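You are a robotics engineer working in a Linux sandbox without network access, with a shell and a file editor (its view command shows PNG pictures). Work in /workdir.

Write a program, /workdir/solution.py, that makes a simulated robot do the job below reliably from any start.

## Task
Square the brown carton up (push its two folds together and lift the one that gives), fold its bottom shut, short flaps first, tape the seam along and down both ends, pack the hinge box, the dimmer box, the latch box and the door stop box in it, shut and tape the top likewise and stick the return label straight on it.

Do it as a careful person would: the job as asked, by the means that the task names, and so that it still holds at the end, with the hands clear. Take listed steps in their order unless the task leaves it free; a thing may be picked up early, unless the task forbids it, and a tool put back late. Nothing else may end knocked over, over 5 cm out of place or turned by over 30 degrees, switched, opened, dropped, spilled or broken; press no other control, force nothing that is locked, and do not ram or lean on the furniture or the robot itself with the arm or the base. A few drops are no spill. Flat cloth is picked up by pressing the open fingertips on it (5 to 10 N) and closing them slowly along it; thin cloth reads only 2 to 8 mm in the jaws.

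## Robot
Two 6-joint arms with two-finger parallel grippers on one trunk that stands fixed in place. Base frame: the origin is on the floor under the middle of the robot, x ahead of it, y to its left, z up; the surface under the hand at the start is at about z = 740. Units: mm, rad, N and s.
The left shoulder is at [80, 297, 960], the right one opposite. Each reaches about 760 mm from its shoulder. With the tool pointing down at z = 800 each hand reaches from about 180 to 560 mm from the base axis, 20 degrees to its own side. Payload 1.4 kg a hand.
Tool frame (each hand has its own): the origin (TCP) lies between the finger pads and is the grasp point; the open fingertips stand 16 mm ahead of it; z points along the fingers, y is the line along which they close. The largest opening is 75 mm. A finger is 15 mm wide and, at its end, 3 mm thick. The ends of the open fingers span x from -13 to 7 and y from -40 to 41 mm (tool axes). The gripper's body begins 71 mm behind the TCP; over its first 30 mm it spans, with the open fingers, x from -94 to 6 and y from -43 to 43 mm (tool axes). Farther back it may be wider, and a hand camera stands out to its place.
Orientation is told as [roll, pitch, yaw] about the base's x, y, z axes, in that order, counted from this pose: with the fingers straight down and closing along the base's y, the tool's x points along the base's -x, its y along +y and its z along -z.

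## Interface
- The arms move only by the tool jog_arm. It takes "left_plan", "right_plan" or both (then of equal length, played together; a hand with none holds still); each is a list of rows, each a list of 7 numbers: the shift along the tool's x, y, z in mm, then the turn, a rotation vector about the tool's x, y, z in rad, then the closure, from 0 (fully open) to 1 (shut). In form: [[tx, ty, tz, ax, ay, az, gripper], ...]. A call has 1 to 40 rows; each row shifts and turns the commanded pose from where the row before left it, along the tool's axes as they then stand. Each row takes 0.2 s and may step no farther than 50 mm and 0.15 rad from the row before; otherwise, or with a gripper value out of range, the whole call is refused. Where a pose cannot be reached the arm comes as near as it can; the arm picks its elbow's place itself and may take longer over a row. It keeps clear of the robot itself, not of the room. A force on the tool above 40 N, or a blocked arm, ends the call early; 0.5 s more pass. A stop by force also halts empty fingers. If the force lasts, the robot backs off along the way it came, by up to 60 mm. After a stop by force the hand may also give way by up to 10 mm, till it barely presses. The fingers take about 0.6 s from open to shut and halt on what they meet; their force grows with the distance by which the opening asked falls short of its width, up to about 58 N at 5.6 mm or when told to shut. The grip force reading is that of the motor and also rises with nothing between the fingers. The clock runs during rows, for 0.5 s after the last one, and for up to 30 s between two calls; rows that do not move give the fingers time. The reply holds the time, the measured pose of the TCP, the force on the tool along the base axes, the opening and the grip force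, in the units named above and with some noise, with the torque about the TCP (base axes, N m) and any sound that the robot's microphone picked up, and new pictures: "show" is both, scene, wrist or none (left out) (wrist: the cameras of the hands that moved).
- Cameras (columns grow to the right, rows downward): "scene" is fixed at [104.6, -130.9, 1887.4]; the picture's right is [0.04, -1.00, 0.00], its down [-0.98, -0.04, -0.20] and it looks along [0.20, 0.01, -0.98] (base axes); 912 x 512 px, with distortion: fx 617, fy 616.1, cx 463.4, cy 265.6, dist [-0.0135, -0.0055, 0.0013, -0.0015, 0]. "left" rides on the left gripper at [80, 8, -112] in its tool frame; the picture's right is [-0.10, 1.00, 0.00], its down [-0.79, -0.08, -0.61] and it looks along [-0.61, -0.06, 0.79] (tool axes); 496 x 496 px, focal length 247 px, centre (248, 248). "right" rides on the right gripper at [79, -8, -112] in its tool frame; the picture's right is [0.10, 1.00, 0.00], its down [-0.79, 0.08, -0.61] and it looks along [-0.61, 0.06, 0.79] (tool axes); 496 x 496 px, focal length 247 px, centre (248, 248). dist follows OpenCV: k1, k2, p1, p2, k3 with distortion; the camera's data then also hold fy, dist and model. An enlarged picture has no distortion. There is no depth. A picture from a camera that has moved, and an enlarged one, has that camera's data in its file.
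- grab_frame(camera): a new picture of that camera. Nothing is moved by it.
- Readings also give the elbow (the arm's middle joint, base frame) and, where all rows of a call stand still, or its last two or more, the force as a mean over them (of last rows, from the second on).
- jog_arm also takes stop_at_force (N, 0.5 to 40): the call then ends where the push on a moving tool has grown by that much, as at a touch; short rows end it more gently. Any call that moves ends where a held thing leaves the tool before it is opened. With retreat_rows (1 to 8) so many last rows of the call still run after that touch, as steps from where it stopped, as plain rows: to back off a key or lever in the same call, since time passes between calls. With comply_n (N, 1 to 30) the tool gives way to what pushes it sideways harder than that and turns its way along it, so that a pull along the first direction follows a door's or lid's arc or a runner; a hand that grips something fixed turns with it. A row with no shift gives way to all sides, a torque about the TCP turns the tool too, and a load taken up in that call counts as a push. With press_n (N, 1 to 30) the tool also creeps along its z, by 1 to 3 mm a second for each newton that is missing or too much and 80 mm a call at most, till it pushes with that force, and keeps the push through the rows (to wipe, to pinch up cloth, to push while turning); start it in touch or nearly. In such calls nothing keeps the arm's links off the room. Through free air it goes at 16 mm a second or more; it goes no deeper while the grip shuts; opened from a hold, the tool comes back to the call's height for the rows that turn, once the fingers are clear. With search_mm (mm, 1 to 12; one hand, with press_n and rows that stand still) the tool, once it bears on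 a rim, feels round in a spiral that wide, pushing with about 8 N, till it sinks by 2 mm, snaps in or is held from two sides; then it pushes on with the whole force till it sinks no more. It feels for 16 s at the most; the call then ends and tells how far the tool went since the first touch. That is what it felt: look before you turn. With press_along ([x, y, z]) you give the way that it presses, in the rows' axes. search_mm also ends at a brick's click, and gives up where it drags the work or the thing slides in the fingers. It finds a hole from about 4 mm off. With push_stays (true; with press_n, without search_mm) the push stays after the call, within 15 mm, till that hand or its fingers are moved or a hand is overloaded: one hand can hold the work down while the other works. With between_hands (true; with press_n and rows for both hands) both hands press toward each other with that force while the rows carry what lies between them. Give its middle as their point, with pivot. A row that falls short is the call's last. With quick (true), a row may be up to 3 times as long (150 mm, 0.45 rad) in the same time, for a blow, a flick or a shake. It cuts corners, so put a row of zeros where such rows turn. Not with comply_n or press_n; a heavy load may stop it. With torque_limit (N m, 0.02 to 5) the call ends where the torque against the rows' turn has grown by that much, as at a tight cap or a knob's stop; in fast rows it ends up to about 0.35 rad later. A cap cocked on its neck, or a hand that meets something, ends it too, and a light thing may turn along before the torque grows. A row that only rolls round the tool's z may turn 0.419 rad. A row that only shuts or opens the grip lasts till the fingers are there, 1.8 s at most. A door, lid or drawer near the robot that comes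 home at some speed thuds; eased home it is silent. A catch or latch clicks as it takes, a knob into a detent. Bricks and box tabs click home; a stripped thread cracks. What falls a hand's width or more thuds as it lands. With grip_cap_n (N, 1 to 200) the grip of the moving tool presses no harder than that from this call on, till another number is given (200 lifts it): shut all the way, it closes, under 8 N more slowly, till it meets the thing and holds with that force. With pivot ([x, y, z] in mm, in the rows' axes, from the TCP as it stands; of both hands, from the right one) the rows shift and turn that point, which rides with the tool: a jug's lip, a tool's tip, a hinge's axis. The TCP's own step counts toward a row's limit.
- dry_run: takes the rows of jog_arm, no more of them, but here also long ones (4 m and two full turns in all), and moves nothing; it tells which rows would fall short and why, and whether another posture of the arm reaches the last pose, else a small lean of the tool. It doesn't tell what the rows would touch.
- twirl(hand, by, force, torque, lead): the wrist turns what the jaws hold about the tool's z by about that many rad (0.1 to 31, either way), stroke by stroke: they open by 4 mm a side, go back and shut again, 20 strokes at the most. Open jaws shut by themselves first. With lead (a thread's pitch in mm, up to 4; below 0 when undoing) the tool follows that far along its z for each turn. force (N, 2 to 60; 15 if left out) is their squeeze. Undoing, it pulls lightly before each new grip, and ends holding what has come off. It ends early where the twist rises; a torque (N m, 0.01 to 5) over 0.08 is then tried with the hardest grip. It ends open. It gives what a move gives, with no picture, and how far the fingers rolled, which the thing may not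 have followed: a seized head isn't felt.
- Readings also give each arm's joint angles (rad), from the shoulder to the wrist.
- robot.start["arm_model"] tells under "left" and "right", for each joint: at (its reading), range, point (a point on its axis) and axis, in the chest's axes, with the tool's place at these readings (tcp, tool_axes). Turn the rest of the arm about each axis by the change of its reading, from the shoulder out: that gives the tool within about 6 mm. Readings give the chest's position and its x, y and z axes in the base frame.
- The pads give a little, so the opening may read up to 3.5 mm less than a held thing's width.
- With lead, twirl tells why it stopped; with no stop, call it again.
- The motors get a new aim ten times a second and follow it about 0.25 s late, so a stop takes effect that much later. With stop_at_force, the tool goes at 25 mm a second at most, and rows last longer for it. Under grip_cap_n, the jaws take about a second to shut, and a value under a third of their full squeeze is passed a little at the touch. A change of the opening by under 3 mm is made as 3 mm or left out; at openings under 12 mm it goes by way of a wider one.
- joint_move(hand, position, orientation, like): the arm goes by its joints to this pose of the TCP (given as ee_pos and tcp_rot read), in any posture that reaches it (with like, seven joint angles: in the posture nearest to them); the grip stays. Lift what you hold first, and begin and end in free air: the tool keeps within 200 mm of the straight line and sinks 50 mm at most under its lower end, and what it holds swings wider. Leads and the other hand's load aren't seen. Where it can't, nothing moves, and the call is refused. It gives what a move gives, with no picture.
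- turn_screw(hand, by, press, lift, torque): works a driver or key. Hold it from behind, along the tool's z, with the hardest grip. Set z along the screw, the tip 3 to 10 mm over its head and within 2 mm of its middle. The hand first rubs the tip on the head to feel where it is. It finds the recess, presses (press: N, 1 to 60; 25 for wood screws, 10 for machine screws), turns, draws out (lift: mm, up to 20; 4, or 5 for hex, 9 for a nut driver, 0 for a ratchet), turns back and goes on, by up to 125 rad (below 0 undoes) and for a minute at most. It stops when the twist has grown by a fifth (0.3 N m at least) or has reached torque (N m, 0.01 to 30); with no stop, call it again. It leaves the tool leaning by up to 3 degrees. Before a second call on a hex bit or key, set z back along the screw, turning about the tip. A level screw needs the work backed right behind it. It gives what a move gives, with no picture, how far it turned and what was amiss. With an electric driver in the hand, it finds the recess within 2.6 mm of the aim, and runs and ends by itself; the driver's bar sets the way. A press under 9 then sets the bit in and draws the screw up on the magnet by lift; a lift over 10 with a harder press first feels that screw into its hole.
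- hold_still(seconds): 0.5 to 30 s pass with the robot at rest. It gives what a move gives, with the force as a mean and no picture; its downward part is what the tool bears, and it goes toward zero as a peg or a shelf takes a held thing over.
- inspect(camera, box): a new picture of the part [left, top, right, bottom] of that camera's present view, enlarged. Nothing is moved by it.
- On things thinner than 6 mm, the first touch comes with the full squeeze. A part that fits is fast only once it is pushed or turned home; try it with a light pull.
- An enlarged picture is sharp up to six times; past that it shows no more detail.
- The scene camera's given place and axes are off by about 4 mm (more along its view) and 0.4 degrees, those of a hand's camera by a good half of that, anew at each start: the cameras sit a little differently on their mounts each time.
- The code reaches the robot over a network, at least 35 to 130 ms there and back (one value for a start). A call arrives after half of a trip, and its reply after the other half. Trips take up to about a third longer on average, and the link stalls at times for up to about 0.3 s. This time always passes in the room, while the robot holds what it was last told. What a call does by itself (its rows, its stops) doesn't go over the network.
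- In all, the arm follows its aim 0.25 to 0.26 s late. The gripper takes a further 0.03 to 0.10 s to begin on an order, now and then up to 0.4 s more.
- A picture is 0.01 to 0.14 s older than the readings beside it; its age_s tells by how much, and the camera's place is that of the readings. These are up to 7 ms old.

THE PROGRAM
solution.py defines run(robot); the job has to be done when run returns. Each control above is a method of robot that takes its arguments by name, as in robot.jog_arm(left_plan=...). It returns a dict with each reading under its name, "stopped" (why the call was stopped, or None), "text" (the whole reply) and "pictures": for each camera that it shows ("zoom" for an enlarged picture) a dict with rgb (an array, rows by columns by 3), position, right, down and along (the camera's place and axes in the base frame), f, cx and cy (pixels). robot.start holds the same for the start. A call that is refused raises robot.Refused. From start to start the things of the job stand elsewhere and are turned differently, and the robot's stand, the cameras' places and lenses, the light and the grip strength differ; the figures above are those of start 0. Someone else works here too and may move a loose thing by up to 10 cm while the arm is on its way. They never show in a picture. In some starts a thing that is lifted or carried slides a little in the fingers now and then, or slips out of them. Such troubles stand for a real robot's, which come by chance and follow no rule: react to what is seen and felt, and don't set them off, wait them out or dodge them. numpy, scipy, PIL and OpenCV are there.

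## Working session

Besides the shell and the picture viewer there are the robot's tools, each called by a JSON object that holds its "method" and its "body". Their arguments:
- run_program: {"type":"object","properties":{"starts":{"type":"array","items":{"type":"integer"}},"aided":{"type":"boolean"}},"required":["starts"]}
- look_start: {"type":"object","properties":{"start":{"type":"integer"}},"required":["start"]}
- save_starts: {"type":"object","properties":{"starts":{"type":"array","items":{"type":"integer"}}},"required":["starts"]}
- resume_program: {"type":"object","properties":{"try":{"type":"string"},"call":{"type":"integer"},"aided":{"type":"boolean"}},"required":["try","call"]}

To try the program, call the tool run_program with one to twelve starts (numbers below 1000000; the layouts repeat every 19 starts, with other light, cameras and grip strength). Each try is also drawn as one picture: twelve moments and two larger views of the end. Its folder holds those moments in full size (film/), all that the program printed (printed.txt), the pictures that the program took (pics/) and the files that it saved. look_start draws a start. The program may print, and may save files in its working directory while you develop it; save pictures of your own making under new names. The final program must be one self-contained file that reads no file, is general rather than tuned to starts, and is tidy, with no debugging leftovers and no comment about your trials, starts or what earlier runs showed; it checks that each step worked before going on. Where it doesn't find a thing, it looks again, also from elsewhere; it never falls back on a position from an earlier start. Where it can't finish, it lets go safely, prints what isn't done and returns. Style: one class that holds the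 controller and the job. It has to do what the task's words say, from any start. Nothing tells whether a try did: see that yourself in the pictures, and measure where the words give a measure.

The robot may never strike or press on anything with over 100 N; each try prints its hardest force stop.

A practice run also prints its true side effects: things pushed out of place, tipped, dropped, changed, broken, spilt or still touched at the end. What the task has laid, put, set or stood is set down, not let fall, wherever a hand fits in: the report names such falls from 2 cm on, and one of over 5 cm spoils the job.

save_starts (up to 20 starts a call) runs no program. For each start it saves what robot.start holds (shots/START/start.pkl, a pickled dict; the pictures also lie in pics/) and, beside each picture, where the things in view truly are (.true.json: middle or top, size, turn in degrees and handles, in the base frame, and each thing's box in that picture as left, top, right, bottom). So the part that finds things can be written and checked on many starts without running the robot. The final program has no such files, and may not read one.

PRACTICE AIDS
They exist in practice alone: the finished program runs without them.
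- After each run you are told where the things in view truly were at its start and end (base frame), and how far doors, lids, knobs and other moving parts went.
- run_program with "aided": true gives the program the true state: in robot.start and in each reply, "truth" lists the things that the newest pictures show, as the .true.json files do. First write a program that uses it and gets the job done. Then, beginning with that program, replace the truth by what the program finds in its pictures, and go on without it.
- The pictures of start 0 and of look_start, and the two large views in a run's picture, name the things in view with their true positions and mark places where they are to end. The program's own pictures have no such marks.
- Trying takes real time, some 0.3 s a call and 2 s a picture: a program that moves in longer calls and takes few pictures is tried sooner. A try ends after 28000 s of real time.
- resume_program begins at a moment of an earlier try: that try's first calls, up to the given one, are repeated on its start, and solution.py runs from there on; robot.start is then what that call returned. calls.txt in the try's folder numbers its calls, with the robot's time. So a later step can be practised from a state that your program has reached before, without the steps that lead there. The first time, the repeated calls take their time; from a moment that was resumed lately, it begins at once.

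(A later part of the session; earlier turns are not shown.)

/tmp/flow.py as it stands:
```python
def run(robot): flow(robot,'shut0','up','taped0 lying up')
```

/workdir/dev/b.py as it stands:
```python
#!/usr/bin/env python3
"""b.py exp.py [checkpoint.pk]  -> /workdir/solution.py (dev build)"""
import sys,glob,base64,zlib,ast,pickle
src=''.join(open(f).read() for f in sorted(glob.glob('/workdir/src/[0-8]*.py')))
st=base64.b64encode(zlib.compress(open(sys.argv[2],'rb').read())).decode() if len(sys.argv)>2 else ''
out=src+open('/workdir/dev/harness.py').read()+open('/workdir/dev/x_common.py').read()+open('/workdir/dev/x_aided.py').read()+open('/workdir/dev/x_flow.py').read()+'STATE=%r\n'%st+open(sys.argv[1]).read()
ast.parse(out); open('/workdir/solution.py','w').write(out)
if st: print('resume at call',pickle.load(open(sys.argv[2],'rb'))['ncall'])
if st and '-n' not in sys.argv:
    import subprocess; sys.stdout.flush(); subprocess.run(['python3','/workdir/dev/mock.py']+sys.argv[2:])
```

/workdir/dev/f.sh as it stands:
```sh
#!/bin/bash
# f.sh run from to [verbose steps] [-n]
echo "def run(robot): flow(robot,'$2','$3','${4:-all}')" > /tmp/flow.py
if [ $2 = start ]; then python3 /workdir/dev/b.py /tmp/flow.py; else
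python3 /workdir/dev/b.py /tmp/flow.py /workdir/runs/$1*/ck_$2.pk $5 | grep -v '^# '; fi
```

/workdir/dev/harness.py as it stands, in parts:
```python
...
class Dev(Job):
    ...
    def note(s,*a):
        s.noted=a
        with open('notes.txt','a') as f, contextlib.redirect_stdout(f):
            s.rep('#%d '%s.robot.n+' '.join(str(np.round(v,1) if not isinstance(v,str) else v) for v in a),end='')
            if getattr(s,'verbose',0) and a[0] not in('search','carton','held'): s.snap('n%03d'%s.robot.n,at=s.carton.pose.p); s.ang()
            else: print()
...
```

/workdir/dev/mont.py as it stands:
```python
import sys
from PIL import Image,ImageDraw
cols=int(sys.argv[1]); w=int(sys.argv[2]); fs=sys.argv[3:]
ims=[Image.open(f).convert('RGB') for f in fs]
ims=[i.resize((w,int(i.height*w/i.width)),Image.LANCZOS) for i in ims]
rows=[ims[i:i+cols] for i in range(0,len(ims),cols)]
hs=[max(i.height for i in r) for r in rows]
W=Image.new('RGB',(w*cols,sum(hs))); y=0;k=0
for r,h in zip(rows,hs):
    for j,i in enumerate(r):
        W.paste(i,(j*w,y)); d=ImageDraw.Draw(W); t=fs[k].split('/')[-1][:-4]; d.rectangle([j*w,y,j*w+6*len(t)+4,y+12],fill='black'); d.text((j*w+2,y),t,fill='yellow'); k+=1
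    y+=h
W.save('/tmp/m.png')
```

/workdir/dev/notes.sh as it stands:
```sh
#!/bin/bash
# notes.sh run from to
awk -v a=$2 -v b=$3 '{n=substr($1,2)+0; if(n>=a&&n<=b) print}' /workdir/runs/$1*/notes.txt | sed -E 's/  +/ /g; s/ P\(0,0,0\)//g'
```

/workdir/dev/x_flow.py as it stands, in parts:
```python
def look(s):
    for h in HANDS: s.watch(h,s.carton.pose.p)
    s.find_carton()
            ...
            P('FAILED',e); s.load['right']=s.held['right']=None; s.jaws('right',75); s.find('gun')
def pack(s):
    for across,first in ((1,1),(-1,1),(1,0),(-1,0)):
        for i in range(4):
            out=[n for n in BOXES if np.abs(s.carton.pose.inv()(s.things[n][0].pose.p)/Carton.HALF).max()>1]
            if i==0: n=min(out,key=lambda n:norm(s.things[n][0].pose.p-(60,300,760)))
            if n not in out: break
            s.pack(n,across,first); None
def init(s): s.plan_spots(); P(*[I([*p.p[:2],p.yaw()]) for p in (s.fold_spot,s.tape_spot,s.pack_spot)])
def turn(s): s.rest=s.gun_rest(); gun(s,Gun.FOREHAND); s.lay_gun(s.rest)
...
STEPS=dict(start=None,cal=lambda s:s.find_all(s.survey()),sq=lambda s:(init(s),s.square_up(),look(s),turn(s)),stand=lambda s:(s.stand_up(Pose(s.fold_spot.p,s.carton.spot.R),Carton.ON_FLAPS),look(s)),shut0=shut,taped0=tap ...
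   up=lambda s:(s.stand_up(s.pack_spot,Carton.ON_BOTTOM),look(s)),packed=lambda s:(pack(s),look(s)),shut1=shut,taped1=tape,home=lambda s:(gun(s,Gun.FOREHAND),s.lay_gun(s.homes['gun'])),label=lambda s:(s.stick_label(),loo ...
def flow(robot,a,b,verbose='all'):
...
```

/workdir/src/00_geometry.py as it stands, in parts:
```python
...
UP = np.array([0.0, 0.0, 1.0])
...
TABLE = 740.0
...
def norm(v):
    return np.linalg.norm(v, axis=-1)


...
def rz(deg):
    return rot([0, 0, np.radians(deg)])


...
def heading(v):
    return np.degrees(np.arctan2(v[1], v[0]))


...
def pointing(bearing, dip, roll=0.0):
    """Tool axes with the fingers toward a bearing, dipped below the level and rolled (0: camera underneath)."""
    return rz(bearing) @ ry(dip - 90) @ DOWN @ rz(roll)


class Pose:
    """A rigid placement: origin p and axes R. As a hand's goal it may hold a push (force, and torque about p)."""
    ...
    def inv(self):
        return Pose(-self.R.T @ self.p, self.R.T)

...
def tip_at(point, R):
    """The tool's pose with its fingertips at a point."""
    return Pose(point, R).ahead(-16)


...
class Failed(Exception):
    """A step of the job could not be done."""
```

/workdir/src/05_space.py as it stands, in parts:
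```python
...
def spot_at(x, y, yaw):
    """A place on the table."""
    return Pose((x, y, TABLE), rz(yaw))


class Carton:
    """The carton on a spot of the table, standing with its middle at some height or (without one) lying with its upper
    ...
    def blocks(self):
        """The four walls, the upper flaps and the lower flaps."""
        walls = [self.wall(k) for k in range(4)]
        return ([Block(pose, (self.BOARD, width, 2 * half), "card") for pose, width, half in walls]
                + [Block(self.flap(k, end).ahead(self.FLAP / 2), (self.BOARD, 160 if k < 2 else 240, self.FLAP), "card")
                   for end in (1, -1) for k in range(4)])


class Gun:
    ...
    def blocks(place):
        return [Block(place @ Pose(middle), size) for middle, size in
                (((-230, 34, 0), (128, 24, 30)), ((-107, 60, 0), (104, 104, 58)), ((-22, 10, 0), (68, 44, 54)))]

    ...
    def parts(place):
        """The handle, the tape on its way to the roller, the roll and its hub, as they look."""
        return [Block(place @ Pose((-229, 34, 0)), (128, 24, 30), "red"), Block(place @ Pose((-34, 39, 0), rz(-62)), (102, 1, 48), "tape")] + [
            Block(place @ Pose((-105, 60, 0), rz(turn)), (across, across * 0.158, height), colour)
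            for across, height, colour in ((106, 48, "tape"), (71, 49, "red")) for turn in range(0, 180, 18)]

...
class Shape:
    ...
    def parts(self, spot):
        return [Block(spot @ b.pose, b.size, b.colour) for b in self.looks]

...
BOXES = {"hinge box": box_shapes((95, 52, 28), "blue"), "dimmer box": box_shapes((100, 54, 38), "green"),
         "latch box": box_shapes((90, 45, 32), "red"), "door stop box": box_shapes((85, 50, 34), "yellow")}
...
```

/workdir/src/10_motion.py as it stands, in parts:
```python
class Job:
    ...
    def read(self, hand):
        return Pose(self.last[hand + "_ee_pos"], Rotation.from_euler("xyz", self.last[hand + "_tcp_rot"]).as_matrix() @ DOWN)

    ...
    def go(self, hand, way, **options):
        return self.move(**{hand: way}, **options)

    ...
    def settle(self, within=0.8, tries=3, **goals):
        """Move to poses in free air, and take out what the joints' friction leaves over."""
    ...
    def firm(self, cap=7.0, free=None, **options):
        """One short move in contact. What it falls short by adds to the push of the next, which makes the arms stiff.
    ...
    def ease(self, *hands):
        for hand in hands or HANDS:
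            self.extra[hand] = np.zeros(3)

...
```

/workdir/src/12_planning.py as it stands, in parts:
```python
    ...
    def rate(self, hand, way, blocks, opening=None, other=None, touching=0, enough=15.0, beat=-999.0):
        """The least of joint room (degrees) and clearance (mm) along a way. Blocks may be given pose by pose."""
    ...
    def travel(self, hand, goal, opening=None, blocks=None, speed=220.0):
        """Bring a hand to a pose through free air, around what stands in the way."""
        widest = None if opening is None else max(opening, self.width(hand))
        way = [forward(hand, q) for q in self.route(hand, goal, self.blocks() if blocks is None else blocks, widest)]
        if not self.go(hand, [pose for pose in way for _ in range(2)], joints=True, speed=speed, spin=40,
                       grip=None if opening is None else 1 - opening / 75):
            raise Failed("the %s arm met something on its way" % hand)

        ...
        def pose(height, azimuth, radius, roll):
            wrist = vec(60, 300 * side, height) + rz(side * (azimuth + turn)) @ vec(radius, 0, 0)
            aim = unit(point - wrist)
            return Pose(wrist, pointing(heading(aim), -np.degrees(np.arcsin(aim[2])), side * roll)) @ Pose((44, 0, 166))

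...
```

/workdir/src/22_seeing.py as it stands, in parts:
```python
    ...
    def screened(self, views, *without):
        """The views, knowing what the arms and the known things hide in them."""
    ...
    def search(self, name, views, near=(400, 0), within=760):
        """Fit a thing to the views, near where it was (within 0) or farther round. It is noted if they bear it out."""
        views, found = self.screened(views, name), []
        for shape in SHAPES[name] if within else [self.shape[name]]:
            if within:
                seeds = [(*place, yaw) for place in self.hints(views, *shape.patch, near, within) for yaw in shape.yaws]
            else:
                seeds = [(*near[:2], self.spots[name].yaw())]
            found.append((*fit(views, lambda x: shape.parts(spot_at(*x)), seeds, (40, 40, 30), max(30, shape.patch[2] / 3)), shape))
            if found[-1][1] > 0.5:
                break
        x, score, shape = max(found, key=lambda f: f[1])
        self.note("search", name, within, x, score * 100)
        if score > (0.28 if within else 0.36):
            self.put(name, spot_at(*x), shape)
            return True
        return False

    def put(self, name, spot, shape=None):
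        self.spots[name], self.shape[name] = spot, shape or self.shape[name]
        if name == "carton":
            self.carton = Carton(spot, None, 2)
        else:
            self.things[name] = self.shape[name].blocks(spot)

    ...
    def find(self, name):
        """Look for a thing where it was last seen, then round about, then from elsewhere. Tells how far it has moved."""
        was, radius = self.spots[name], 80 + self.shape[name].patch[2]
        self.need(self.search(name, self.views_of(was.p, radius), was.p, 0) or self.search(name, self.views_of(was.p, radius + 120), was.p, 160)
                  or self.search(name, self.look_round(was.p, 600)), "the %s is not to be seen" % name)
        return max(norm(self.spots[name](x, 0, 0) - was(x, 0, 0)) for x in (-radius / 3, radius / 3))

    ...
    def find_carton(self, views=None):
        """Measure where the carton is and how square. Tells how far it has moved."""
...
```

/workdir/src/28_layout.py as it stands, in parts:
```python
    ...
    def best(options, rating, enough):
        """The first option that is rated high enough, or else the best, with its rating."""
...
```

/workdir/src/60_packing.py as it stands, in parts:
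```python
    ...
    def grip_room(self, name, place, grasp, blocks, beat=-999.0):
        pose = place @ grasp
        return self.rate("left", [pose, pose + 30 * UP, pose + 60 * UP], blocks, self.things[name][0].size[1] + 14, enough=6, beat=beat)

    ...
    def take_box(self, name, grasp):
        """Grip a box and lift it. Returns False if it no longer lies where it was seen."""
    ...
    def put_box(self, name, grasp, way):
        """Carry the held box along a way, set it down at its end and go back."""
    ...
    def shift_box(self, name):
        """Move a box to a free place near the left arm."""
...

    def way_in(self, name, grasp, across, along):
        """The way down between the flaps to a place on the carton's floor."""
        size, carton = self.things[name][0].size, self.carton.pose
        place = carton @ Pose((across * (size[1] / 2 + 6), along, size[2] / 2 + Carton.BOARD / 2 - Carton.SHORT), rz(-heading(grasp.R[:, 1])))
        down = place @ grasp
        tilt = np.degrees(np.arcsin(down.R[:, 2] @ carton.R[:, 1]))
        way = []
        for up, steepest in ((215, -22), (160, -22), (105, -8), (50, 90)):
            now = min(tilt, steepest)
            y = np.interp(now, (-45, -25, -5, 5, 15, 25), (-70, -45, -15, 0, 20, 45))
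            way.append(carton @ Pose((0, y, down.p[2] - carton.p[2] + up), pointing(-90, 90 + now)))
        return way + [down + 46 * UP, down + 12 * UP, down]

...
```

```bash
cd /workdir && python3 - <<'E'
p='/workdir/src/60_packing.py'; s=open(p).read()
s=s[:s.index("    def way_in")]
s+='''    def in_carton(self, point):
        carton = self.carton
        return bool(carton and carton.height == Carton.ON_BOTTOM and (abs(carton.pose.inv()(point)) < Carton.HALF)[:2].all())

    def plan_packing(self, name, ends):
        """A grasp and a way down between the flaps that bring the box's right end to one of these places, and their rating."""
        box, carton = self.things[name][0], self.carton
        around = self.blocks("table", name)
        inside = self.blocks("table", "carton", name) + Carton(carton.spot, carton.height, carton.square, [-4] * 4).blocks()[:8]

        def way(grasp, side, end):
            place = Pose((side * (box.size[1] / 2 + 8), end + box.size[0] / 2, box.size[2] / 2 + 2 * Carton.BOARD), rz(-heading(grasp.R[:, 1])))
            return [carton.spot @ (place + (-side * inward, 0, up)) @ grasp for inward, up in ((16, 205), (12, 130), (0, 50), (0, 14), (0, 0))]

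        def rating(option, beat):
            return min(option[0], self.rate("left", way(*option[1:])[::-1], inside, box.size[1] + 3, beat=beat)) if option[0] > beat else beat

        grasps = self.grasps(name, (-16, -24, -32, -10, -40), (0, 7, -7, 15, -15))
        options = ((room, grasp, side, end) for grasp in grasps for room in [self.grip_room(name, box.pose, grasp, around, 0)]
                   for side, end in product((1, -1), ends))
        option, room = self.best(options, rating, 4)
        return option[1], way(*option[1:]), room

    def draw_along(self):
        """Draw the boxes in the carton to its left end, where the hand has no room to set them down."""
        def tips(y, z, tilt):
            return self.carton.spot @ tip_at((0, y, z), pointing(-90, 90 - tilt))

        self.travel("left", tips(-80, 215, 40), 56)
        self.settle(within=2, left=tips(-80, 215, 40))
        for place in ((-80, 140, 40), (-80, 70, 40), (-80, 45, 40), (-78, 28, 39), (-62, 24, 32), (-44, 22, 23), (-26, 22, 14), (-12, 23, 8), (-4, 25, 6)):
            self.firm(left=tips(*place), cap=4)
            self.note("draw", place[0])
        self.ease()
        self.go("left", [tips(-20, 30, 10), tips(-22, 120, 12), tips(-40, 230, 22)], speed=80)

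    def pack(self):
        """Put the boxes in, two by two."""
        drawn = False
        for _ in range(14):
            loose = [name for name in BOXES if not self.in_carton(self.spots[name].p)]
            if not loose:
                return
            if len(loose) == 2 and not drawn:
                self.draw_along()
                self.find_carton()
                for name in set(BOXES) - set(loose):
                    self.put(name, self.spots[name] + self.carton.spot.R[:, 1] * 55)
                    self.find(name)
                drawn = True
            loose.sort(key=lambda name: norm(self.spots[name].p - (60, 300, TABLE)))
            for name in loose:
                grasp, way, room = self.plan_packing(name, (-110, -104) if drawn else (-60, -52, -66))
                self.note("pack", name, room, grasp.p)
                if room > 1:
                    if self.take_box(name, grasp):
                        self.put_box(name, grasp, way)
                        self.find_carton()
                    break
            else:
                self.shift_box(loose[0])
        raise Failed("the boxes do not go in")
'''
open(p,'w').write(s)
p='/workdir/src/22_seeing.py'; s=open(p).read()
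s=s.replace('''        views, found = self.screened(views, name), []
''','''        views, found = self.screened(views, name), []

        def spot(x):
            return spot_at(*x) + 2 * Carton.BOARD * self.in_carton(x) * UP

''').replace("shape.parts(spot_at(*x)), seeds","shape.parts(spot(x)), seeds").replace("self.put(name, spot_at(*x), shape)","self.put(name, spot(x), shape)")
open(p,'w').write(s)
p='/workdir/dev/x_flow.py'; s=open(p).read()
a=s.index('def pack(s)'); b=s.index('def init')
s=s[:a]+s[b:]
s=s.replace("(pack(s),look(s))","(s.pack(),look(s))")
open(p,'w').write(s)
E
dev/f.sh 063 up home "packed shut1 taped1"; grep "pack" /tmp/mock/notes.txt | tail -8 | cut -c1-70
```

```text
resume at call 355
mock: 332 s
#538 pack hinge box -7.0 [-22.    0.    6.5] |l e(0,0,0) P(0,0,0) w59 
#557 pack hinge box -7.0 [-22.    0.    6.5] |l e(0,0,0) P(0,0,0) w59 
#576 pack hinge box -7.0 [-22.    0.    6.5] |l e(0,0,0) P(0,0,0) w59 
#595 pack hinge box 6 [0.  0.  6.5] |l e(0,0,0) P(0,0,0) w59 |r e(0,0,
#355 pack hinge box 6 [0.  0.  8.2] |l e(2,1,1) P(0,0,0) w75 |r e(1,-1
#372 pack latch box 4.8 [0. 0. 6.] |l e(0,0,0) P(0,0,0) w59 |r e(0,0,0
#410 pack door stop box 4.2 [0.  0.  8.8] |l e(0,0,0) P(0,0,0) w56 |r 
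#428 pack dimmer box 4.3 [-22.    0.   10.8] |l e(0,0,0) P(0,0,0) w57 
```

{"method": "resume_program", "body": {"try": "063_start8", "call": 355, "aided": true}}

```text
start 8: the program crashed; ended at 494 s after 31 calls; force stops 0; side effects: none; picture: runs/064_start8/film.png
truly, at the start (base frame, mm): brown carton middle [353.0, 120.0, 742.0], turned -89.0 degrees; hinge box middle [352.0, 436.0, 754.0], turned -103.0 degrees; brown carton inside top [308.0, 119.0, 828.0], turned -89.0 degrees; dimmer box middle [543.0, 418.0, 759.0], turned -9.0 degrees; latch box middle [405.0, 316.0, 756.0], turned 115.0 degrees; door stop box middle [550.0, 297.0, 757.0], turned -1.0 degrees; return label middle [464.0, -403.0, 815.0], turned -89.0 degrees; brown carton back bottom flap middle [262.0, -52.0, 752.0], turned to 0.0 degrees (shut 90.0, open 0.0); brown carton back wall middle [356.0, -50.0, 752.0], turned to 178.0 degrees (shut 90.0, open 0.0); brown carton front bottom flap middle [259.0, 118.0, 742.0], turned to 0.0 degrees (shut 90.0, open 0.0); brown carton left bottom flap middle [262.0, 153.0, 749.0], turned to 0.0 degrees (shut 90.0, open 0.0); brown carton back top flap middle [450.0, -48.0, 752.0], turned to 0.0 degrees (shut 90.0, open 0.0); brown carton left wall middle [352.0, 155.0, 749.0], turned to 2.0 degrees (shut 90.0, open 0.0); brown carton front top flap middle [447.0, 122.0, 742.0], turned to 0.0 degrees (shut 90.0, open 0.0); brown carton left top flap middle [442.0, 157.0, 749.0], turned to 0.0 degrees (shut 90.0, open 0.0); red tape gun middle [379.0, -271.0, 769.0], turned 3.0 degrees
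truly, at the end (base frame, mm): brown carton middle [597.0, -267.0, 876.0], turned 24.0 degrees; hinge box middle [413.0, 75.0, 754.0], turned 104.0 degrees; brown carton inside top [562.0, -187.0, 921.0], turned 24.0 degrees; dimmer box middle [543.0, 418.0, 759.0], turned -9.0 degrees; latch box middle [405.0, 316.0, 756.0], turned 115.0 degrees; door stop box middle [550.0, 297.0, 757.0], turned -1.0 degrees; return label middle [464.0, -403.0, 815.0], turned -89.0 degrees; brown carton left bottom flap middle [493.0, -219.0, 924.0], turned to 88.5 degrees (shut 90.0, open 0.0); brown carton left wall middle [453.0, -235.0, 876.0], turned to 88.2 degrees (shut 90.0, open 0.0); brown carton back bottom flap middle [546.0, -137.0, 953.0], turned to 53.2 degrees (shut 90.0, open 0.0); brown carton front bottom flap middle [586.0, -240.0, 959.0], turned to 42.6 degrees (shut 90.0, open 0.0); brown carton left top flap middle [454.0, -235.0, 787.0], turned to 0.9 degrees (shut 90.0, open 0.0); red tape gun middle [317.0, -334.0, 769.0], turned 40.0 degrees; brown carton back wall middle [532.0, -106.0, 876.0], turned to 91.8 degrees (shut 90.0, open 0.0); brown carton right bottom flap middle [636.0, -153.0, 924.0], turned to 88.8 degrees (shut 90.0, open 0.0); label feeder middle [490.0, -403.0, 777.0], turned -89.0 degrees
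truly, parts that move: brown carton back bottom flap turns from 90 (shut) to 0 (open) degrees: 0 at the start, 0 to 90.3 on the way, 53.2 at the end; brown carton back wall turns from 90 (shut) to 0 (open) degrees: 178 at the start, 87.9 to 178 on the way, 91.8 at the end; brown carton front bottom flap turns from 90 (shut) to 0 (open) degrees: 0 at the start, 0 to 90.3 on the way, 42.6 at the end; brown carton left bottom flap turns from 90 (shut) to 0 (open) degrees: 0 at the start, 0 to 90 on the way, 88.5 at the end; brown carton back top flap turns from 90 (shut) to 0 (open) degrees: 0 at the start, -0.9 to 3.5 on the way, 1.2 at the end; brown carton left wall turns from 90 (shut) to 0 (open) degrees: 2 at the start, 2 to 92.1 on the way, 88.2 at the end; brown carton front top flap turns from 90 (shut) to 0 (open) degrees: 0 at the start, 0 to 0.8 on the way, 0.8 at the end; brown carton left top flap turns from 90 (shut) to 0 (open) degrees: 0 at the start, 0 to 0.9 on the way, 0.9 at the end
 carton #386 (380,82,15) sq91 sc-22 err(323,24,-105,0) (1,0,0,0) (88,89,43,53) BAD248
Traceback (most recent call last):
  File "solution.py", line 1959, in run
    def run(robot): flow(robot,'up','home','packed shut1 taped1')
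                    ~~~~^^^^^^^^^^^^^^^^^^^^^^^^^^^^^^^^^^^^^^^^^
  File "solution.py", line 1956, in flow
    s.verbose=verbose=='all' or k in verbose.split(); STEPS[k](s); s.check(k)
                                                      ~~~~~~~~^^^
  File "solution.py", line 1952, in <lambda>
    up=lambda s:(s.stand_up(s.pack_spot,Carton.ON_BOTTOM),look(s)),packed=lambda s:(s.pack(),look(s)),shut1=shut,taped1=tape,home=lambda s:(gun(s,Gun.FOREHAND),s.lay_gun(s.homes['gun'])),label=lambda s:(s.stick_label(),look(s)))
                                                                                    ~~~~~~^^
  File "solution.py", line 1699, in pack
    self.find_carton()
    ~~~~~~~~~~~~~~~~^^
  File "solution.py", line 1917, in find_carton
    try: return Job.find_carton(s,*a,**k)
                ~~~~~~~~~~~~~~~^^^^^^^^^^
  File "solution.py", line 1064, in find_carton
    raise Failed("the carton is not to be seen")
<run_path>.Failed: the carton is not to be seen
```

{"method": "resume_program", "body": {"try": "063_start8", "call": 353, "aided": true}}

```text
start 8: the program crashed; ended at 774 s after 270 calls; force stops 0; side effects: latch box was let fall 5 cm into its place; picture: runs/065_start8/film.png
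truly, at the start (base frame, mm): brown carton middle [353.0, 120.0, 742.0], turned -89.0 degrees; hinge box middle [352.0, 436.0, 754.0], turned -103.0 degrees; brown carton inside top [308.0, 119.0, 828.0], turned -89.0 degrees; dimmer box middle [543.0, 418.0, 759.0], turned -9.0 degrees; latch box middle [405.0, 316.0, 756.0], turned 115.0 degrees; door stop box middle [550.0, 297.0, 757.0], turned -1.0 degrees; return label middle [464.0, -403.0, 815.0], turned -89.0 degrees; brown carton back bottom flap middle [262.0, -52.0, 752.0], turned to 0.0 degrees (shut 90.0, open 0.0); brown carton back wall middle [356.0, -50.0, 752.0], turned to 178.0 degrees (shut 90.0, open 0.0); brown carton front bottom flap middle [259.0, 118.0, 742.0], turned to 0.0 degrees (shut 90.0, open 0.0); brown carton left bottom flap middle [262.0, 153.0, 749.0], turned to 0.0 degrees (shut 90.0, open 0.0); brown carton back top flap middle [450.0, -48.0, 752.0], turned to 0.0 degrees (shut 90.0, open 0.0); brown carton left wall middle [352.0, 155.0, 749.0], turned to 2.0 degrees (shut 90.0, open 0.0); brown carton front top flap middle [447.0, 122.0, 742.0], turned to 0.0 degrees (shut 90.0, open 0.0); brown carton left top flap middle [442.0, 157.0, 749.0], turned to 0.0 degrees (shut 90.0, open 0.0); red tape gun middle [379.0, -271.0, 769.0], turned 3.0 degrees
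truly, at the end (base frame, mm): brown carton middle [471.0, 104.0, 792.0], turned -74.0 degrees; hinge box middle [417.0, 73.0, 760.0], turned 105.0 degrees; brown carton inside top [388.0, 80.0, 748.0], turned -74.0 degrees; dimmer box middle [543.0, 418.0, 759.0], turned -9.0 degrees; door stop box middle [550.0, 297.0, 757.0], turned -1.0 degrees; return label middle [464.0, -403.0, 815.0], turned -89.0 degrees; brown carton left wall middle [354.0, 194.0, 792.0], turned to 88.3 degrees (shut 90.0, open 0.0); brown carton left top flap middle [354.0, 194.0, 882.0], turned to -0.0 degrees (shut 90.0, open 0.0); brown carton left bottom flap middle [367.0, 153.0, 746.0], turned to 89.9 degrees (shut 90.0, open 0.0); brown carton right top flap middle [423.0, -40.0, 882.0], turned to 0.0 degrees (shut 90.0, open 0.0); brown carton front top flap middle [473.0, 105.0, 886.0], turned to -2.8 degrees (shut 90.0, open 0.0); red tape gun middle [331.0, -330.0, 769.0], turned 38.0 degrees; brown carton front bottom flap middle [430.0, 92.0, 742.0], turned to 90.1 degrees (shut 90.0, open 0.0); brown carton back bottom flap middle [347.0, 63.0, 742.0], turned to 90.1 degrees (shut 90.0, open 0.0); brown carton back top flap middle [306.0, 50.0, 886.0], turned to 0.2 degrees (shut 90.0, open 0.0); brown carton right wall middle [423.0, -40.0, 792.0], turned to 88.3 degrees (shut 90.0, open 0.0)
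truly, parts that move: brown carton back bottom flap turns from 90 (shut) to 0 (open) degrees: 0 at the start, 0 to 90.3 on the way, 90.1 at the end; brown carton back wall turns from 90 (shut) to 0 (open) degrees: 178 at the start, 91.7 to 178 on the way, 91.7 at the end; brown carton front bottom flap turns from 90 (shut) to 0 (open) degrees: 0 at the start, 0 to 90.3 on the way, 90.1 at the end; brown carton left bottom flap turns from 90 (shut) to 0 (open) degrees: 0 at the start, 0 to 90 on the way, 89.9 at the end; brown carton back top flap turns from 90 (shut) to 0 (open) degrees: 0 at the start, -0.7 to 0.2 on the way, 0.2 at the end; brown carton left wall turns from 90 (shut) to 0 (open) degrees: 2 at the start, 2 to 88.3 on the way, 88.3 at the end; brown carton front top flap turns from 90 (shut) to 0 (open) degrees: 0 at the start, -16.1 to 3.2 on the way, -2.8 at the end; brown carton left top flap turns from 90 (shut) to 0 (open) degrees: 0 at the start, 0 to 0 on the way, -0 at the end
 carton #379 (390,82,16) sq91 sc65 err(3,4,-1,0) (0,0,-3,0) (90,90,90,90)
  latch box moved 5.1
  latch box moved 5.5
  latch box moved 4.2
  [625] STOP stopped in row 4 (left hand): the held thing left the tool; the commanded pose is now the 
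Traceback (most recent call last):
  File "solution.py", line 1959, in run
    def run(robot): flow(robot,'up','home','packed shut1 taped1')
                    ~~~~^^^^^^^^^^^^^^^^^^^^^^^^^^^^^^^^^^^^^^^^^
  File "solution.py", line 1956, in flow
    s.verbose=verbose=='all' or k in verbose.split(); STEPS[k](s); s.check(k)
                                                      ~~~~~~~~^^^
  File "solution.py", line 1952, in <lambda>
    up=lambda s:(s.stand_up(s.pack_spot,Carton.ON_BOTTOM),look(s)),packed=lambda s:(s.pack(),look(s)),shut1=shut,taped1=tape,home=lambda s:(gun(s,Gun.FOREHAND),s.lay_gun(s.homes['gun'])),label=lambda s:(s.stick_label(),look(s)))
                                                                                    ~~~~~~^^
  File "solution.py", line 1702, in pack
    self.shift_box(loose[0])
    ~~~~~~~~~~~~~~^^^^^^^^^^
  File "solution.py", line 1639, in shift_box
    if self.take_box(name, grasp):
       ~~~~~~~~~~~~~^^^^^^^^^^^^^
  File "solution.py", line 1584, in take_box
    self.need(self.go("left", goal + 60 * UP, speed=80), "the %s slipped out" % name)
    ~~~~~~~~~^^^^^^^^^^^^^^^^^^^^^^^^^^^^^^^^^^^^^^^^^^^^^^^^^^^^^^^^^^^^^^^^^^^^^^^^
  File "solution.py", line 1810, in need
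    if not MOCK: Job.need(*a)
                 ~~~~~~~~^^^^
  File "solution.py", line 680, in need
    raise Failed(trouble)
<run_path>.Failed: the latch box slipped out
```

```bash
cd /workdir && dev/notes.sh 065 0 450 | cut -c1-100; dev/notes.sh 065 595 650 | cut -c1-100; grep "^#62[3-5]" runs/065_start8/log.txt | grep -o "^#[0-9]*\|left_grip_width: [0-9.]* left_grasp_force: [0-9.]*" | tr '\n' ' '; cd runs/065_start8; ls v3[5-9]*.png | tr '\n' ' '; python3 ../../dev/mont.py 4 400 v35[7-9].png v37[7-9].png v61[6-9].png
```

```text
#355 pack hinge box 6 [0. 0. 8.2] |l e(2,1,0) w75 |r e(1,0,1) w74 ftf=-2 lbf=89 lw=88 (471,104,792) 
#360 search hinge box 0 [351. 436.2 77.3] 84.5 |l e(-1,1,2) w68 |r e(1,0,1) w74
#373 put [-1.1 -0.3 4.2] |l e(-4,0,4) w52 |r e(1,0,1) w74 Bbf=90 fbf=90 ftf=-2 lbf=89 lw=88 rbf=89 (
#379 carton 0 [390.2 81.5 15.8 91.5] 65.1 |l e(0,2,-3) w60 |r e(1,0,1) w74
#379 pack latch box -2.3 [0. 0. 7.8] |l e(0,2,-3) w60 |r e(1,0,1) w74 Bbf=90 fbf=90 ftf=-2 lw=88 (47
#380 pack door stop box -2.1 [0. 0. 7.] |l e(0,2,-3) w60 |r e(1,0,1) w74 Bbf=90 fbf=90 ftf=-2 lw=88 
#381 pack dimmer box -1.8 [22. 0. 10.8] |l e(0,2,-3) w60 |r e(1,0,1) w74 Bbf=90 fbf=90 ftf=-2 lw=88 
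#386 search latch box 0 [404.4 316.8 114.8] 79.2 |l e(1,3,2) w60 |r e(1,0,1) w74
#398 put [-3.6 -0.5 -0.3] |l e(-2,1,0) w44 |r e(1,0,1) w74 Bbf=90 fbf=90 ftf=-2 lbf=89 lw=88 (471,10
#401 pack latch box -2.3 [-22. 0. 7.8] |l e(-1,-1,0) w52 |r e(1,0,1) w74 Bbf=90 fbf=90 ftf=-2 lbf=89
#402 pack door stop box -2.1 [0. 0. 7.] |l e(-1,-1,0) w52 |r e(1,0,1) w74 Bbf=90 fbf=90 ftf=-2 lbf=8
#403 pack dimmer box -1.8 [22. 0. 10.8] |l e(-1,-1,0) w52 |r e(1,0,1) w74 Bbf=90 fbf=90 ftf=-2 lbf=8
#408 search latch box 0 [ 401.7 361.7 -170.3] 80.9 |l e(0,1,1) w61 |r e(1,0,1) w74
#420 put [-2.3 -0.8 -0.8] |l e(-1,0,-1) w44 |r e(1,0,1) w74 Bbf=90 fbf=90 ftf=-2 lbf=89 lw=88 (471,1
#423 pack latch box -2.3 [-22. 0. 7.8] |l e(-1,1,0) w52 |r e(1,0,1) w74 Bbf=90 fbf=90 ftf=-2 lbf=89 
#424 pack door stop box -2.1 [0. 0. 7.] |l e(-1,1,0) w52 |r e(1,0,1) w74 Bbf=90 fbf=90 ftf=-2 lbf=89
#425 pack dimmer box -1.8 [22. 0. 10.8] |l e(-1,1,0) w52 |r e(1,0,1) w74 Bbf=90 fbf=90 ftf=-2 lbf=89
#430 search latch box 0 [ 402.4 361.9 -169.6] 82.1 |l e(-2,1,1) w61 |r e(1,0,1) w74
#440 put [-3.5 -0.7 0.3] |l e(-3,0,0) w44 |r e(1,0,1) w74 Bbf=90 fbf=90 ftf=-2 lbf=89 lw=88 (471,104
#443 pack latch box -2.3 [-22. 0. 7.8] |l e(-1,0,0) w52 |r e(1,0,1) w74 Bbf=90 fbf=90 ftf=-2 lbf=89 
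#444 pack door stop box -2.1 [0. 0. 7.] |l e(-1,0,0) w52 |r e(1,0,1) w74 Bbf=90 fbf=90 ftf=-2 lbf=89
#445 pack dimmer box -1.8 [22. 0. 10.8] |l e(-1,0,0) w52 |r e(1,0,1) w74 Bbf=90 fbf=90 ftf=-2 lbf=89
#450 search latch box 0 [ 399.7 360.9 -169.6] 81.5 |l e(-1,-1,-1) w61 |r e(1,0,1) w74
#597 search latch box 0 [ 401.2 359.8 -169.9] 80.7 |l e(-1,-1,0) w61 |r e(1,0,1) w74
#609 put [-3.7 -0.1 -0.2] |l e(-1,-1,0) w44 |r e(1,0,1) w74 Bbf=90 fbf=90 ftf=-2 lbf=89 lw=88 (471,1
#612 pack latch box -2.3 [-22. 0. 7.8] |l e(-1,-2,-1) w52 |r e(1,0,1) w74 Bbf=90 fbf=90 ftf=-2 lbf=8
#613 pack door stop box -2.1 [0. 0. 7.] |l e(-1,-2,-1) w52 |r e(1,0,1) w74 Bbf=90 fbf=90 ftf=-2 lbf=
#614 pack dimmer box -1.8 [22. 0. 10.8] |l e(-1,-2,-1) w52 |r e(1,0,1) w74 Bbf=90 fbf=90 ftf=-2 lbf=
#619 search latch box 0 [ 401.4 360. -170. ] 81.8 |l e(-1,-2,0) w61 |r e(1,0,1) w74
#623 left_grip_width: 61.0 left_grasp_force: 0.1 #624 left_grip_width: 43.9 left_grasp_force: 19.0 #625 left_grip_width: 17.0 left_grasp_force: 0.1 v356.png v358.png v359.png v360.png v374.png v377.png v378.png v379.png v380.png v381.png v382.png v384.png v385.png v386.png v399.png 
```

View /tmp/m.png

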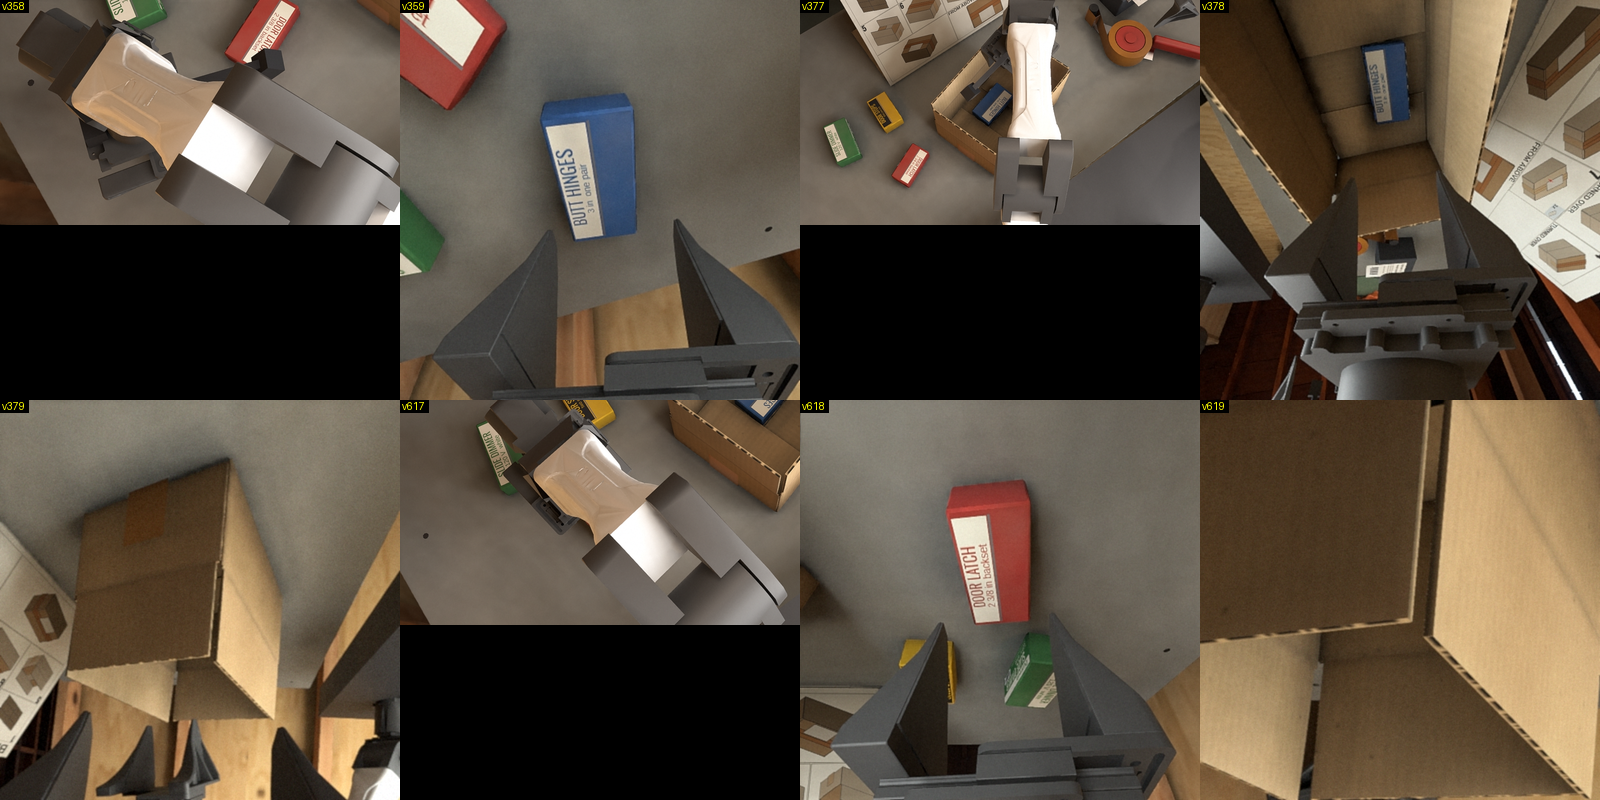

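```bash
cd /workdir && python3 - <<'E'
p='/workdir/src/60_packing.py'; s=open(p).read()
s=s.replace("def way(grasp, side, end):","def way(grasp, gap, side, end):").replace("(box.size[1] / 2 + 8), end","(box.size[1] / 2 + gap), end").replace("options = ((room, grasp, side, end) for","options = ((room, grasp, *place) for").replace("for side, end in product((1, -1), ends))","for place in product((8, 14, 20, 2), (1, -1), ends))")
s=s.replace("        drawn = False\n","        drawn = False\n        self.find_carton()\n")
open(p,'w').write(s)
E
dev/f.sh 063 up home "packed shut1 taped1" -n
```

```text
resume at call 355
```

{"method": "resume_program", "body": {"try": "063_start8", "call": 353, "aided": true}}

```text
start 8: the program crashed; ended at 572 s after 96 calls; force stops 0; side effects: returns stops is still touched; picture: runs/066_start8/film.png
truly, at the start (base frame, mm): brown carton middle [353.0, 120.0, 742.0], turned -89.0 degrees; hinge box middle [352.0, 436.0, 754.0], turned -103.0 degrees; brown carton inside top [308.0, 119.0, 828.0], turned -89.0 degrees; dimmer box middle [543.0, 418.0, 759.0], turned -9.0 degrees; latch box middle [405.0, 316.0, 756.0], turned 115.0 degrees; door stop box middle [550.0, 297.0, 757.0], turned -1.0 degrees; return label middle [464.0, -403.0, 815.0], turned -89.0 degrees; brown carton back bottom flap middle [262.0, -52.0, 752.0], turned to 0.0 degrees (shut 90.0, open 0.0); brown carton back wall middle [356.0, -50.0, 752.0], turned to 178.0 degrees (shut 90.0, open 0.0); brown carton front bottom flap middle [259.0, 118.0, 742.0], turned to 0.0 degrees (shut 90.0, open 0.0); brown carton left bottom flap middle [262.0, 153.0, 749.0], turned to 0.0 degrees (shut 90.0, open 0.0); brown carton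 back top flap middle [450.0, -48.0, 752.0], turned to 0.0 degrees (shut 90.0, open 0.0); brown carton left wall middle [352.0, 155.0, 749.0], turned to 2.0 degrees (shut 90.0, open 0.0); brown carton front top flap middle [447.0, 122.0, 742.0], turned to 0.0 degrees (shut 90.0, open 0.0); brown carton left top flap middle [442.0, 157.0, 749.0], turned to 0.0 degrees (shut 90.0, open 0.0); red tape gun middle [379.0, -271.0, 769.0], turned 3.0 degrees
truly, at the end (base frame, mm): brown carton middle [470.0, 125.0, 792.0], turned -76.0 degrees; hinge box middle [365.0, 84.0, 760.0], turned 106.0 degrees; dimmer box middle [543.0, 418.0, 759.0], turned -9.0 degrees; latch box middle [428.0, 100.0, 763.0], turned 102.0 degrees; door stop box middle [446.0, 47.0, 797.0], turned -65.0 degrees; return label middle [464.0, -403.0, 815.0], turned -89.0 degrees; brown carton right wall middle [416.0, -17.0, 792.0], turned to 88.3 degrees (shut 90.0, open 0.0); brown carton right bottom flap middle [405.0, 25.0, 745.0], turned to 89.8 degrees (shut 90.0, open 0.0); brown carton right top flap middle [418.0, -23.0, 882.0], turned to -8.5 degrees (shut 90.0, open 0.0); brown carton front bottom flap middle [428.0, 115.0, 742.0], turned to 90.0 degrees (shut 90.0, open 0.0); brown carton front top flap middle [472.0, 126.0, 886.0], turned to -2.8 degrees (shut 90.0, open 0.0); brown carton back wall middle [303.0, 78.0, 792.0], turned to 91.7 degrees (shut 90.0, open 0.0); brown carton back top flap middle [303.0, 78.0, 886.0], turned to 0.2 degrees (shut 90.0, open 0.0); brown carton left bottom flap middle [369.0, 178.0, 745.0], turned to 89.8 degrees (shut 90.0, open 0.0); brown carton left wall middle [357.0, 220.0, 792.0], turned to 88.3 degrees (shut 90.0, open 0.0); brown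 carton left top flap middle [357.0, 220.0, 882.0], turned to -0.0 degrees (shut 90.0, open 0.0)
truly, parts that move: brown carton back bottom flap turns from 90 (shut) to 0 (open) degrees: 0 at the start, 0 to 90.1 on the way, 90 at the end; brown carton back wall turns from 90 (shut) to 0 (open) degrees: 178 at the start, 91.7 to 178 on the way, 91.7 at the end; brown carton front bottom flap turns from 90 (shut) to 0 (open) degrees: 0 at the start, 0 to 90.1 on the way, 90 at the end; brown carton left bottom flap turns from 90 (shut) to 0 (open) degrees: 0 at the start, 0 to 89.9 on the way, 89.8 at the end; brown carton back top flap turns from 90 (shut) to 0 (open) degrees: 0 at the start, 0 to 0.2 on the way, 0.2 at the end; brown carton left wall turns from 90 (shut) to 0 (open) degrees: 2 at the start, 2 to 88.3 on the way, 88.3 at the end; brown carton front top flap turns from 90 (shut) to 0 (open) degrees: 0 at the start, -2.8 to 0 on the way, -2.8 at the end; brown carton left top flap turns from 90 (shut) to 0 (open) degrees: 0 at the start, 0 to 0 on the way, -0 at the end
 carton #358 (389,81,16) sq91 sc64 err(1,4,0,0) (0,0,-3,0) (90,90,90,90)
 carton #382 (390,82,16) sq91 sc66 err(3,4,0,0) (0,0,-3,0) (90,90,90,90)
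 carton #407 (390,82,16) sq91 sc66 err(3,4,-1,0) (0,0,-3,0) (90,90,90,90)
 carton #431 (389,106,14) sq91 sc65 err(3,4,0,0) (0,-8,-3,0) (90,90,90,90)
  latch box moved 31.4
  hinge box moved 28.2
Traceback (most recent call last):
  File "solution.py", line 1960, in run
    def run(robot): flow(robot,'up','home','packed shut1 taped1')
                    ~~~~^^^^^^^^^^^^^^^^^^^^^^^^^^^^^^^^^^^^^^^^^
  File "solution.py", line 1957, in flow
    s.verbose=verbose=='all' or k in verbose.split(); STEPS[k](s); s.check(k)
                                                      ~~~~~~~~^^^
  File "solution.py", line 1953, in <lambda>
    up=lambda s:(s.stand_up(s.pack_spot,Carton.ON_BOTTOM),look(s)),packed=lambda s:(s.pack(),look(s)),shut1=shut,taped1=tape,home=lambda s:(gun(s,Gun.FOREHAND),s.lay_gun(s.homes['gun'])),label=lambda s:(s.stick_label(),look(s)))
                                                                                    ~~~~~~^^
  File "solution.py", line 1699, in pack
    self.put_box(name, grasp, way)
    ~~~~~~~~~~~~^^^^^^^^^^^^^^^^^^
  File "solution.py", line 1594, in put_box
    self.on_track("left", within=16)
    ~~~~~~~~~~~~~^^^^^^^^^^^^^^^^^^^
  File "solution.py", line 685, in on_track
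    self.need(norm(self.at(hand)(point) - self.aim(hand)(point)) < within, "the %s hand was held back" % hand)
    ~~~~~~~~~^^^^^^^^^^^^^^^^^^^^^^^^^^^^^^^^^^^^^^^^^^^^^^^^^^^^^^^^^^^^^^^^^^^^^^^^^^^^^^^^^^^^^^^^^^^^^^^^^
  File "solution.py", line 1811, in need
    if not MOCK: Job.need(*a)
                 ~~~~~~~~^^^^
  File "solution.py", line 680, in need
    raise Failed(trouble)
<run_path>.Failed: the left hand was held back
```

```bash
cd /workdir && dev/notes.sh 066 400 450 | cut -c1-150 | sed 's/|r e[^ ]* w7[45]//; s/[Bflr]bf=[0-9]*//g'; cd runs/066_start8; python3 ../../dev/mont.py 4 450 v406.png n41[0-9].png n42[0-9].png v430.png
```

```text
#401 put [-0. 0.1 2.3] |l e(1,0,2) w45    ftf=-2  lw=88  (471,104,792) -74.0
#407 carton 0 [390.1 81.8 15.8 91.3] 66.7 |l e(1,2,-1) w52 
#410 draw -80 |l e(1,0,3) w56    ftf=-2  rw=88 (471,104,792) -74.0
#412 draw -80 |l e(-1,-1,1) P(0,0,-1) w56    ftf=-2   rw=88 (471,104,792) -74.0
#414 draw -80 |l e(0,0,1) P(0,0,-1) w56    ftf=-2   rw=88 (471,104,792) -74.0
#416 draw -78 |l e(0,-1,1) P(1,-1,-1) w57    ftf=-2   rw=88 (471,104,792) -74.0
#418 draw -62 |l e(7,-11,6) P(1,-1,-2) w57    ftf=-2   rw=88 (471,105,792) -74.0
#420 draw -44 |l e(8,-8,7) P(0,0,-1) w56    ftf=-2   rtf=-2 rw=88 (471,118,792) -76.0
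#422 draw -26 |l e(12,-21,10) P(0,1,-2) w57    ftf=-2   rtf=-12 rw=88 (472,118,794) -76.0
#424 draw -12 |l e(15,-30,12) P(0,2,-3) w56    ftf=-2   rtf=-20 rw=88 (472,120,792) -76.0
#426 draw -4 |l e(17,-32,12) P(0,3,-3) w57    ftf=-2   rtf=-23 rw=88 (471,124,792) -76.0
#431 carton 0 [388.5 106.1 13.8 91.2] 65.8 |l e(0,0,-2) w56 
#433 search latch box 0 [427.3 101.7 103.4] 66.7 |l e(0,0,-2) w56 
#435 search hinge box 0 [363.1 82.7 -75.5] 67.4 |l e(0,0,-2) w56 
#435 pack door stop box 3.2 [12. 0. 10.8] |l e(0,0,-2) w56    ftf=-2  rtf=-8 rw=88 (470,125,792) -76.0
#440 search door stop box 0 [549.9 297.7 -0.7] 49.8 |l e(0,0,4) w66 
```

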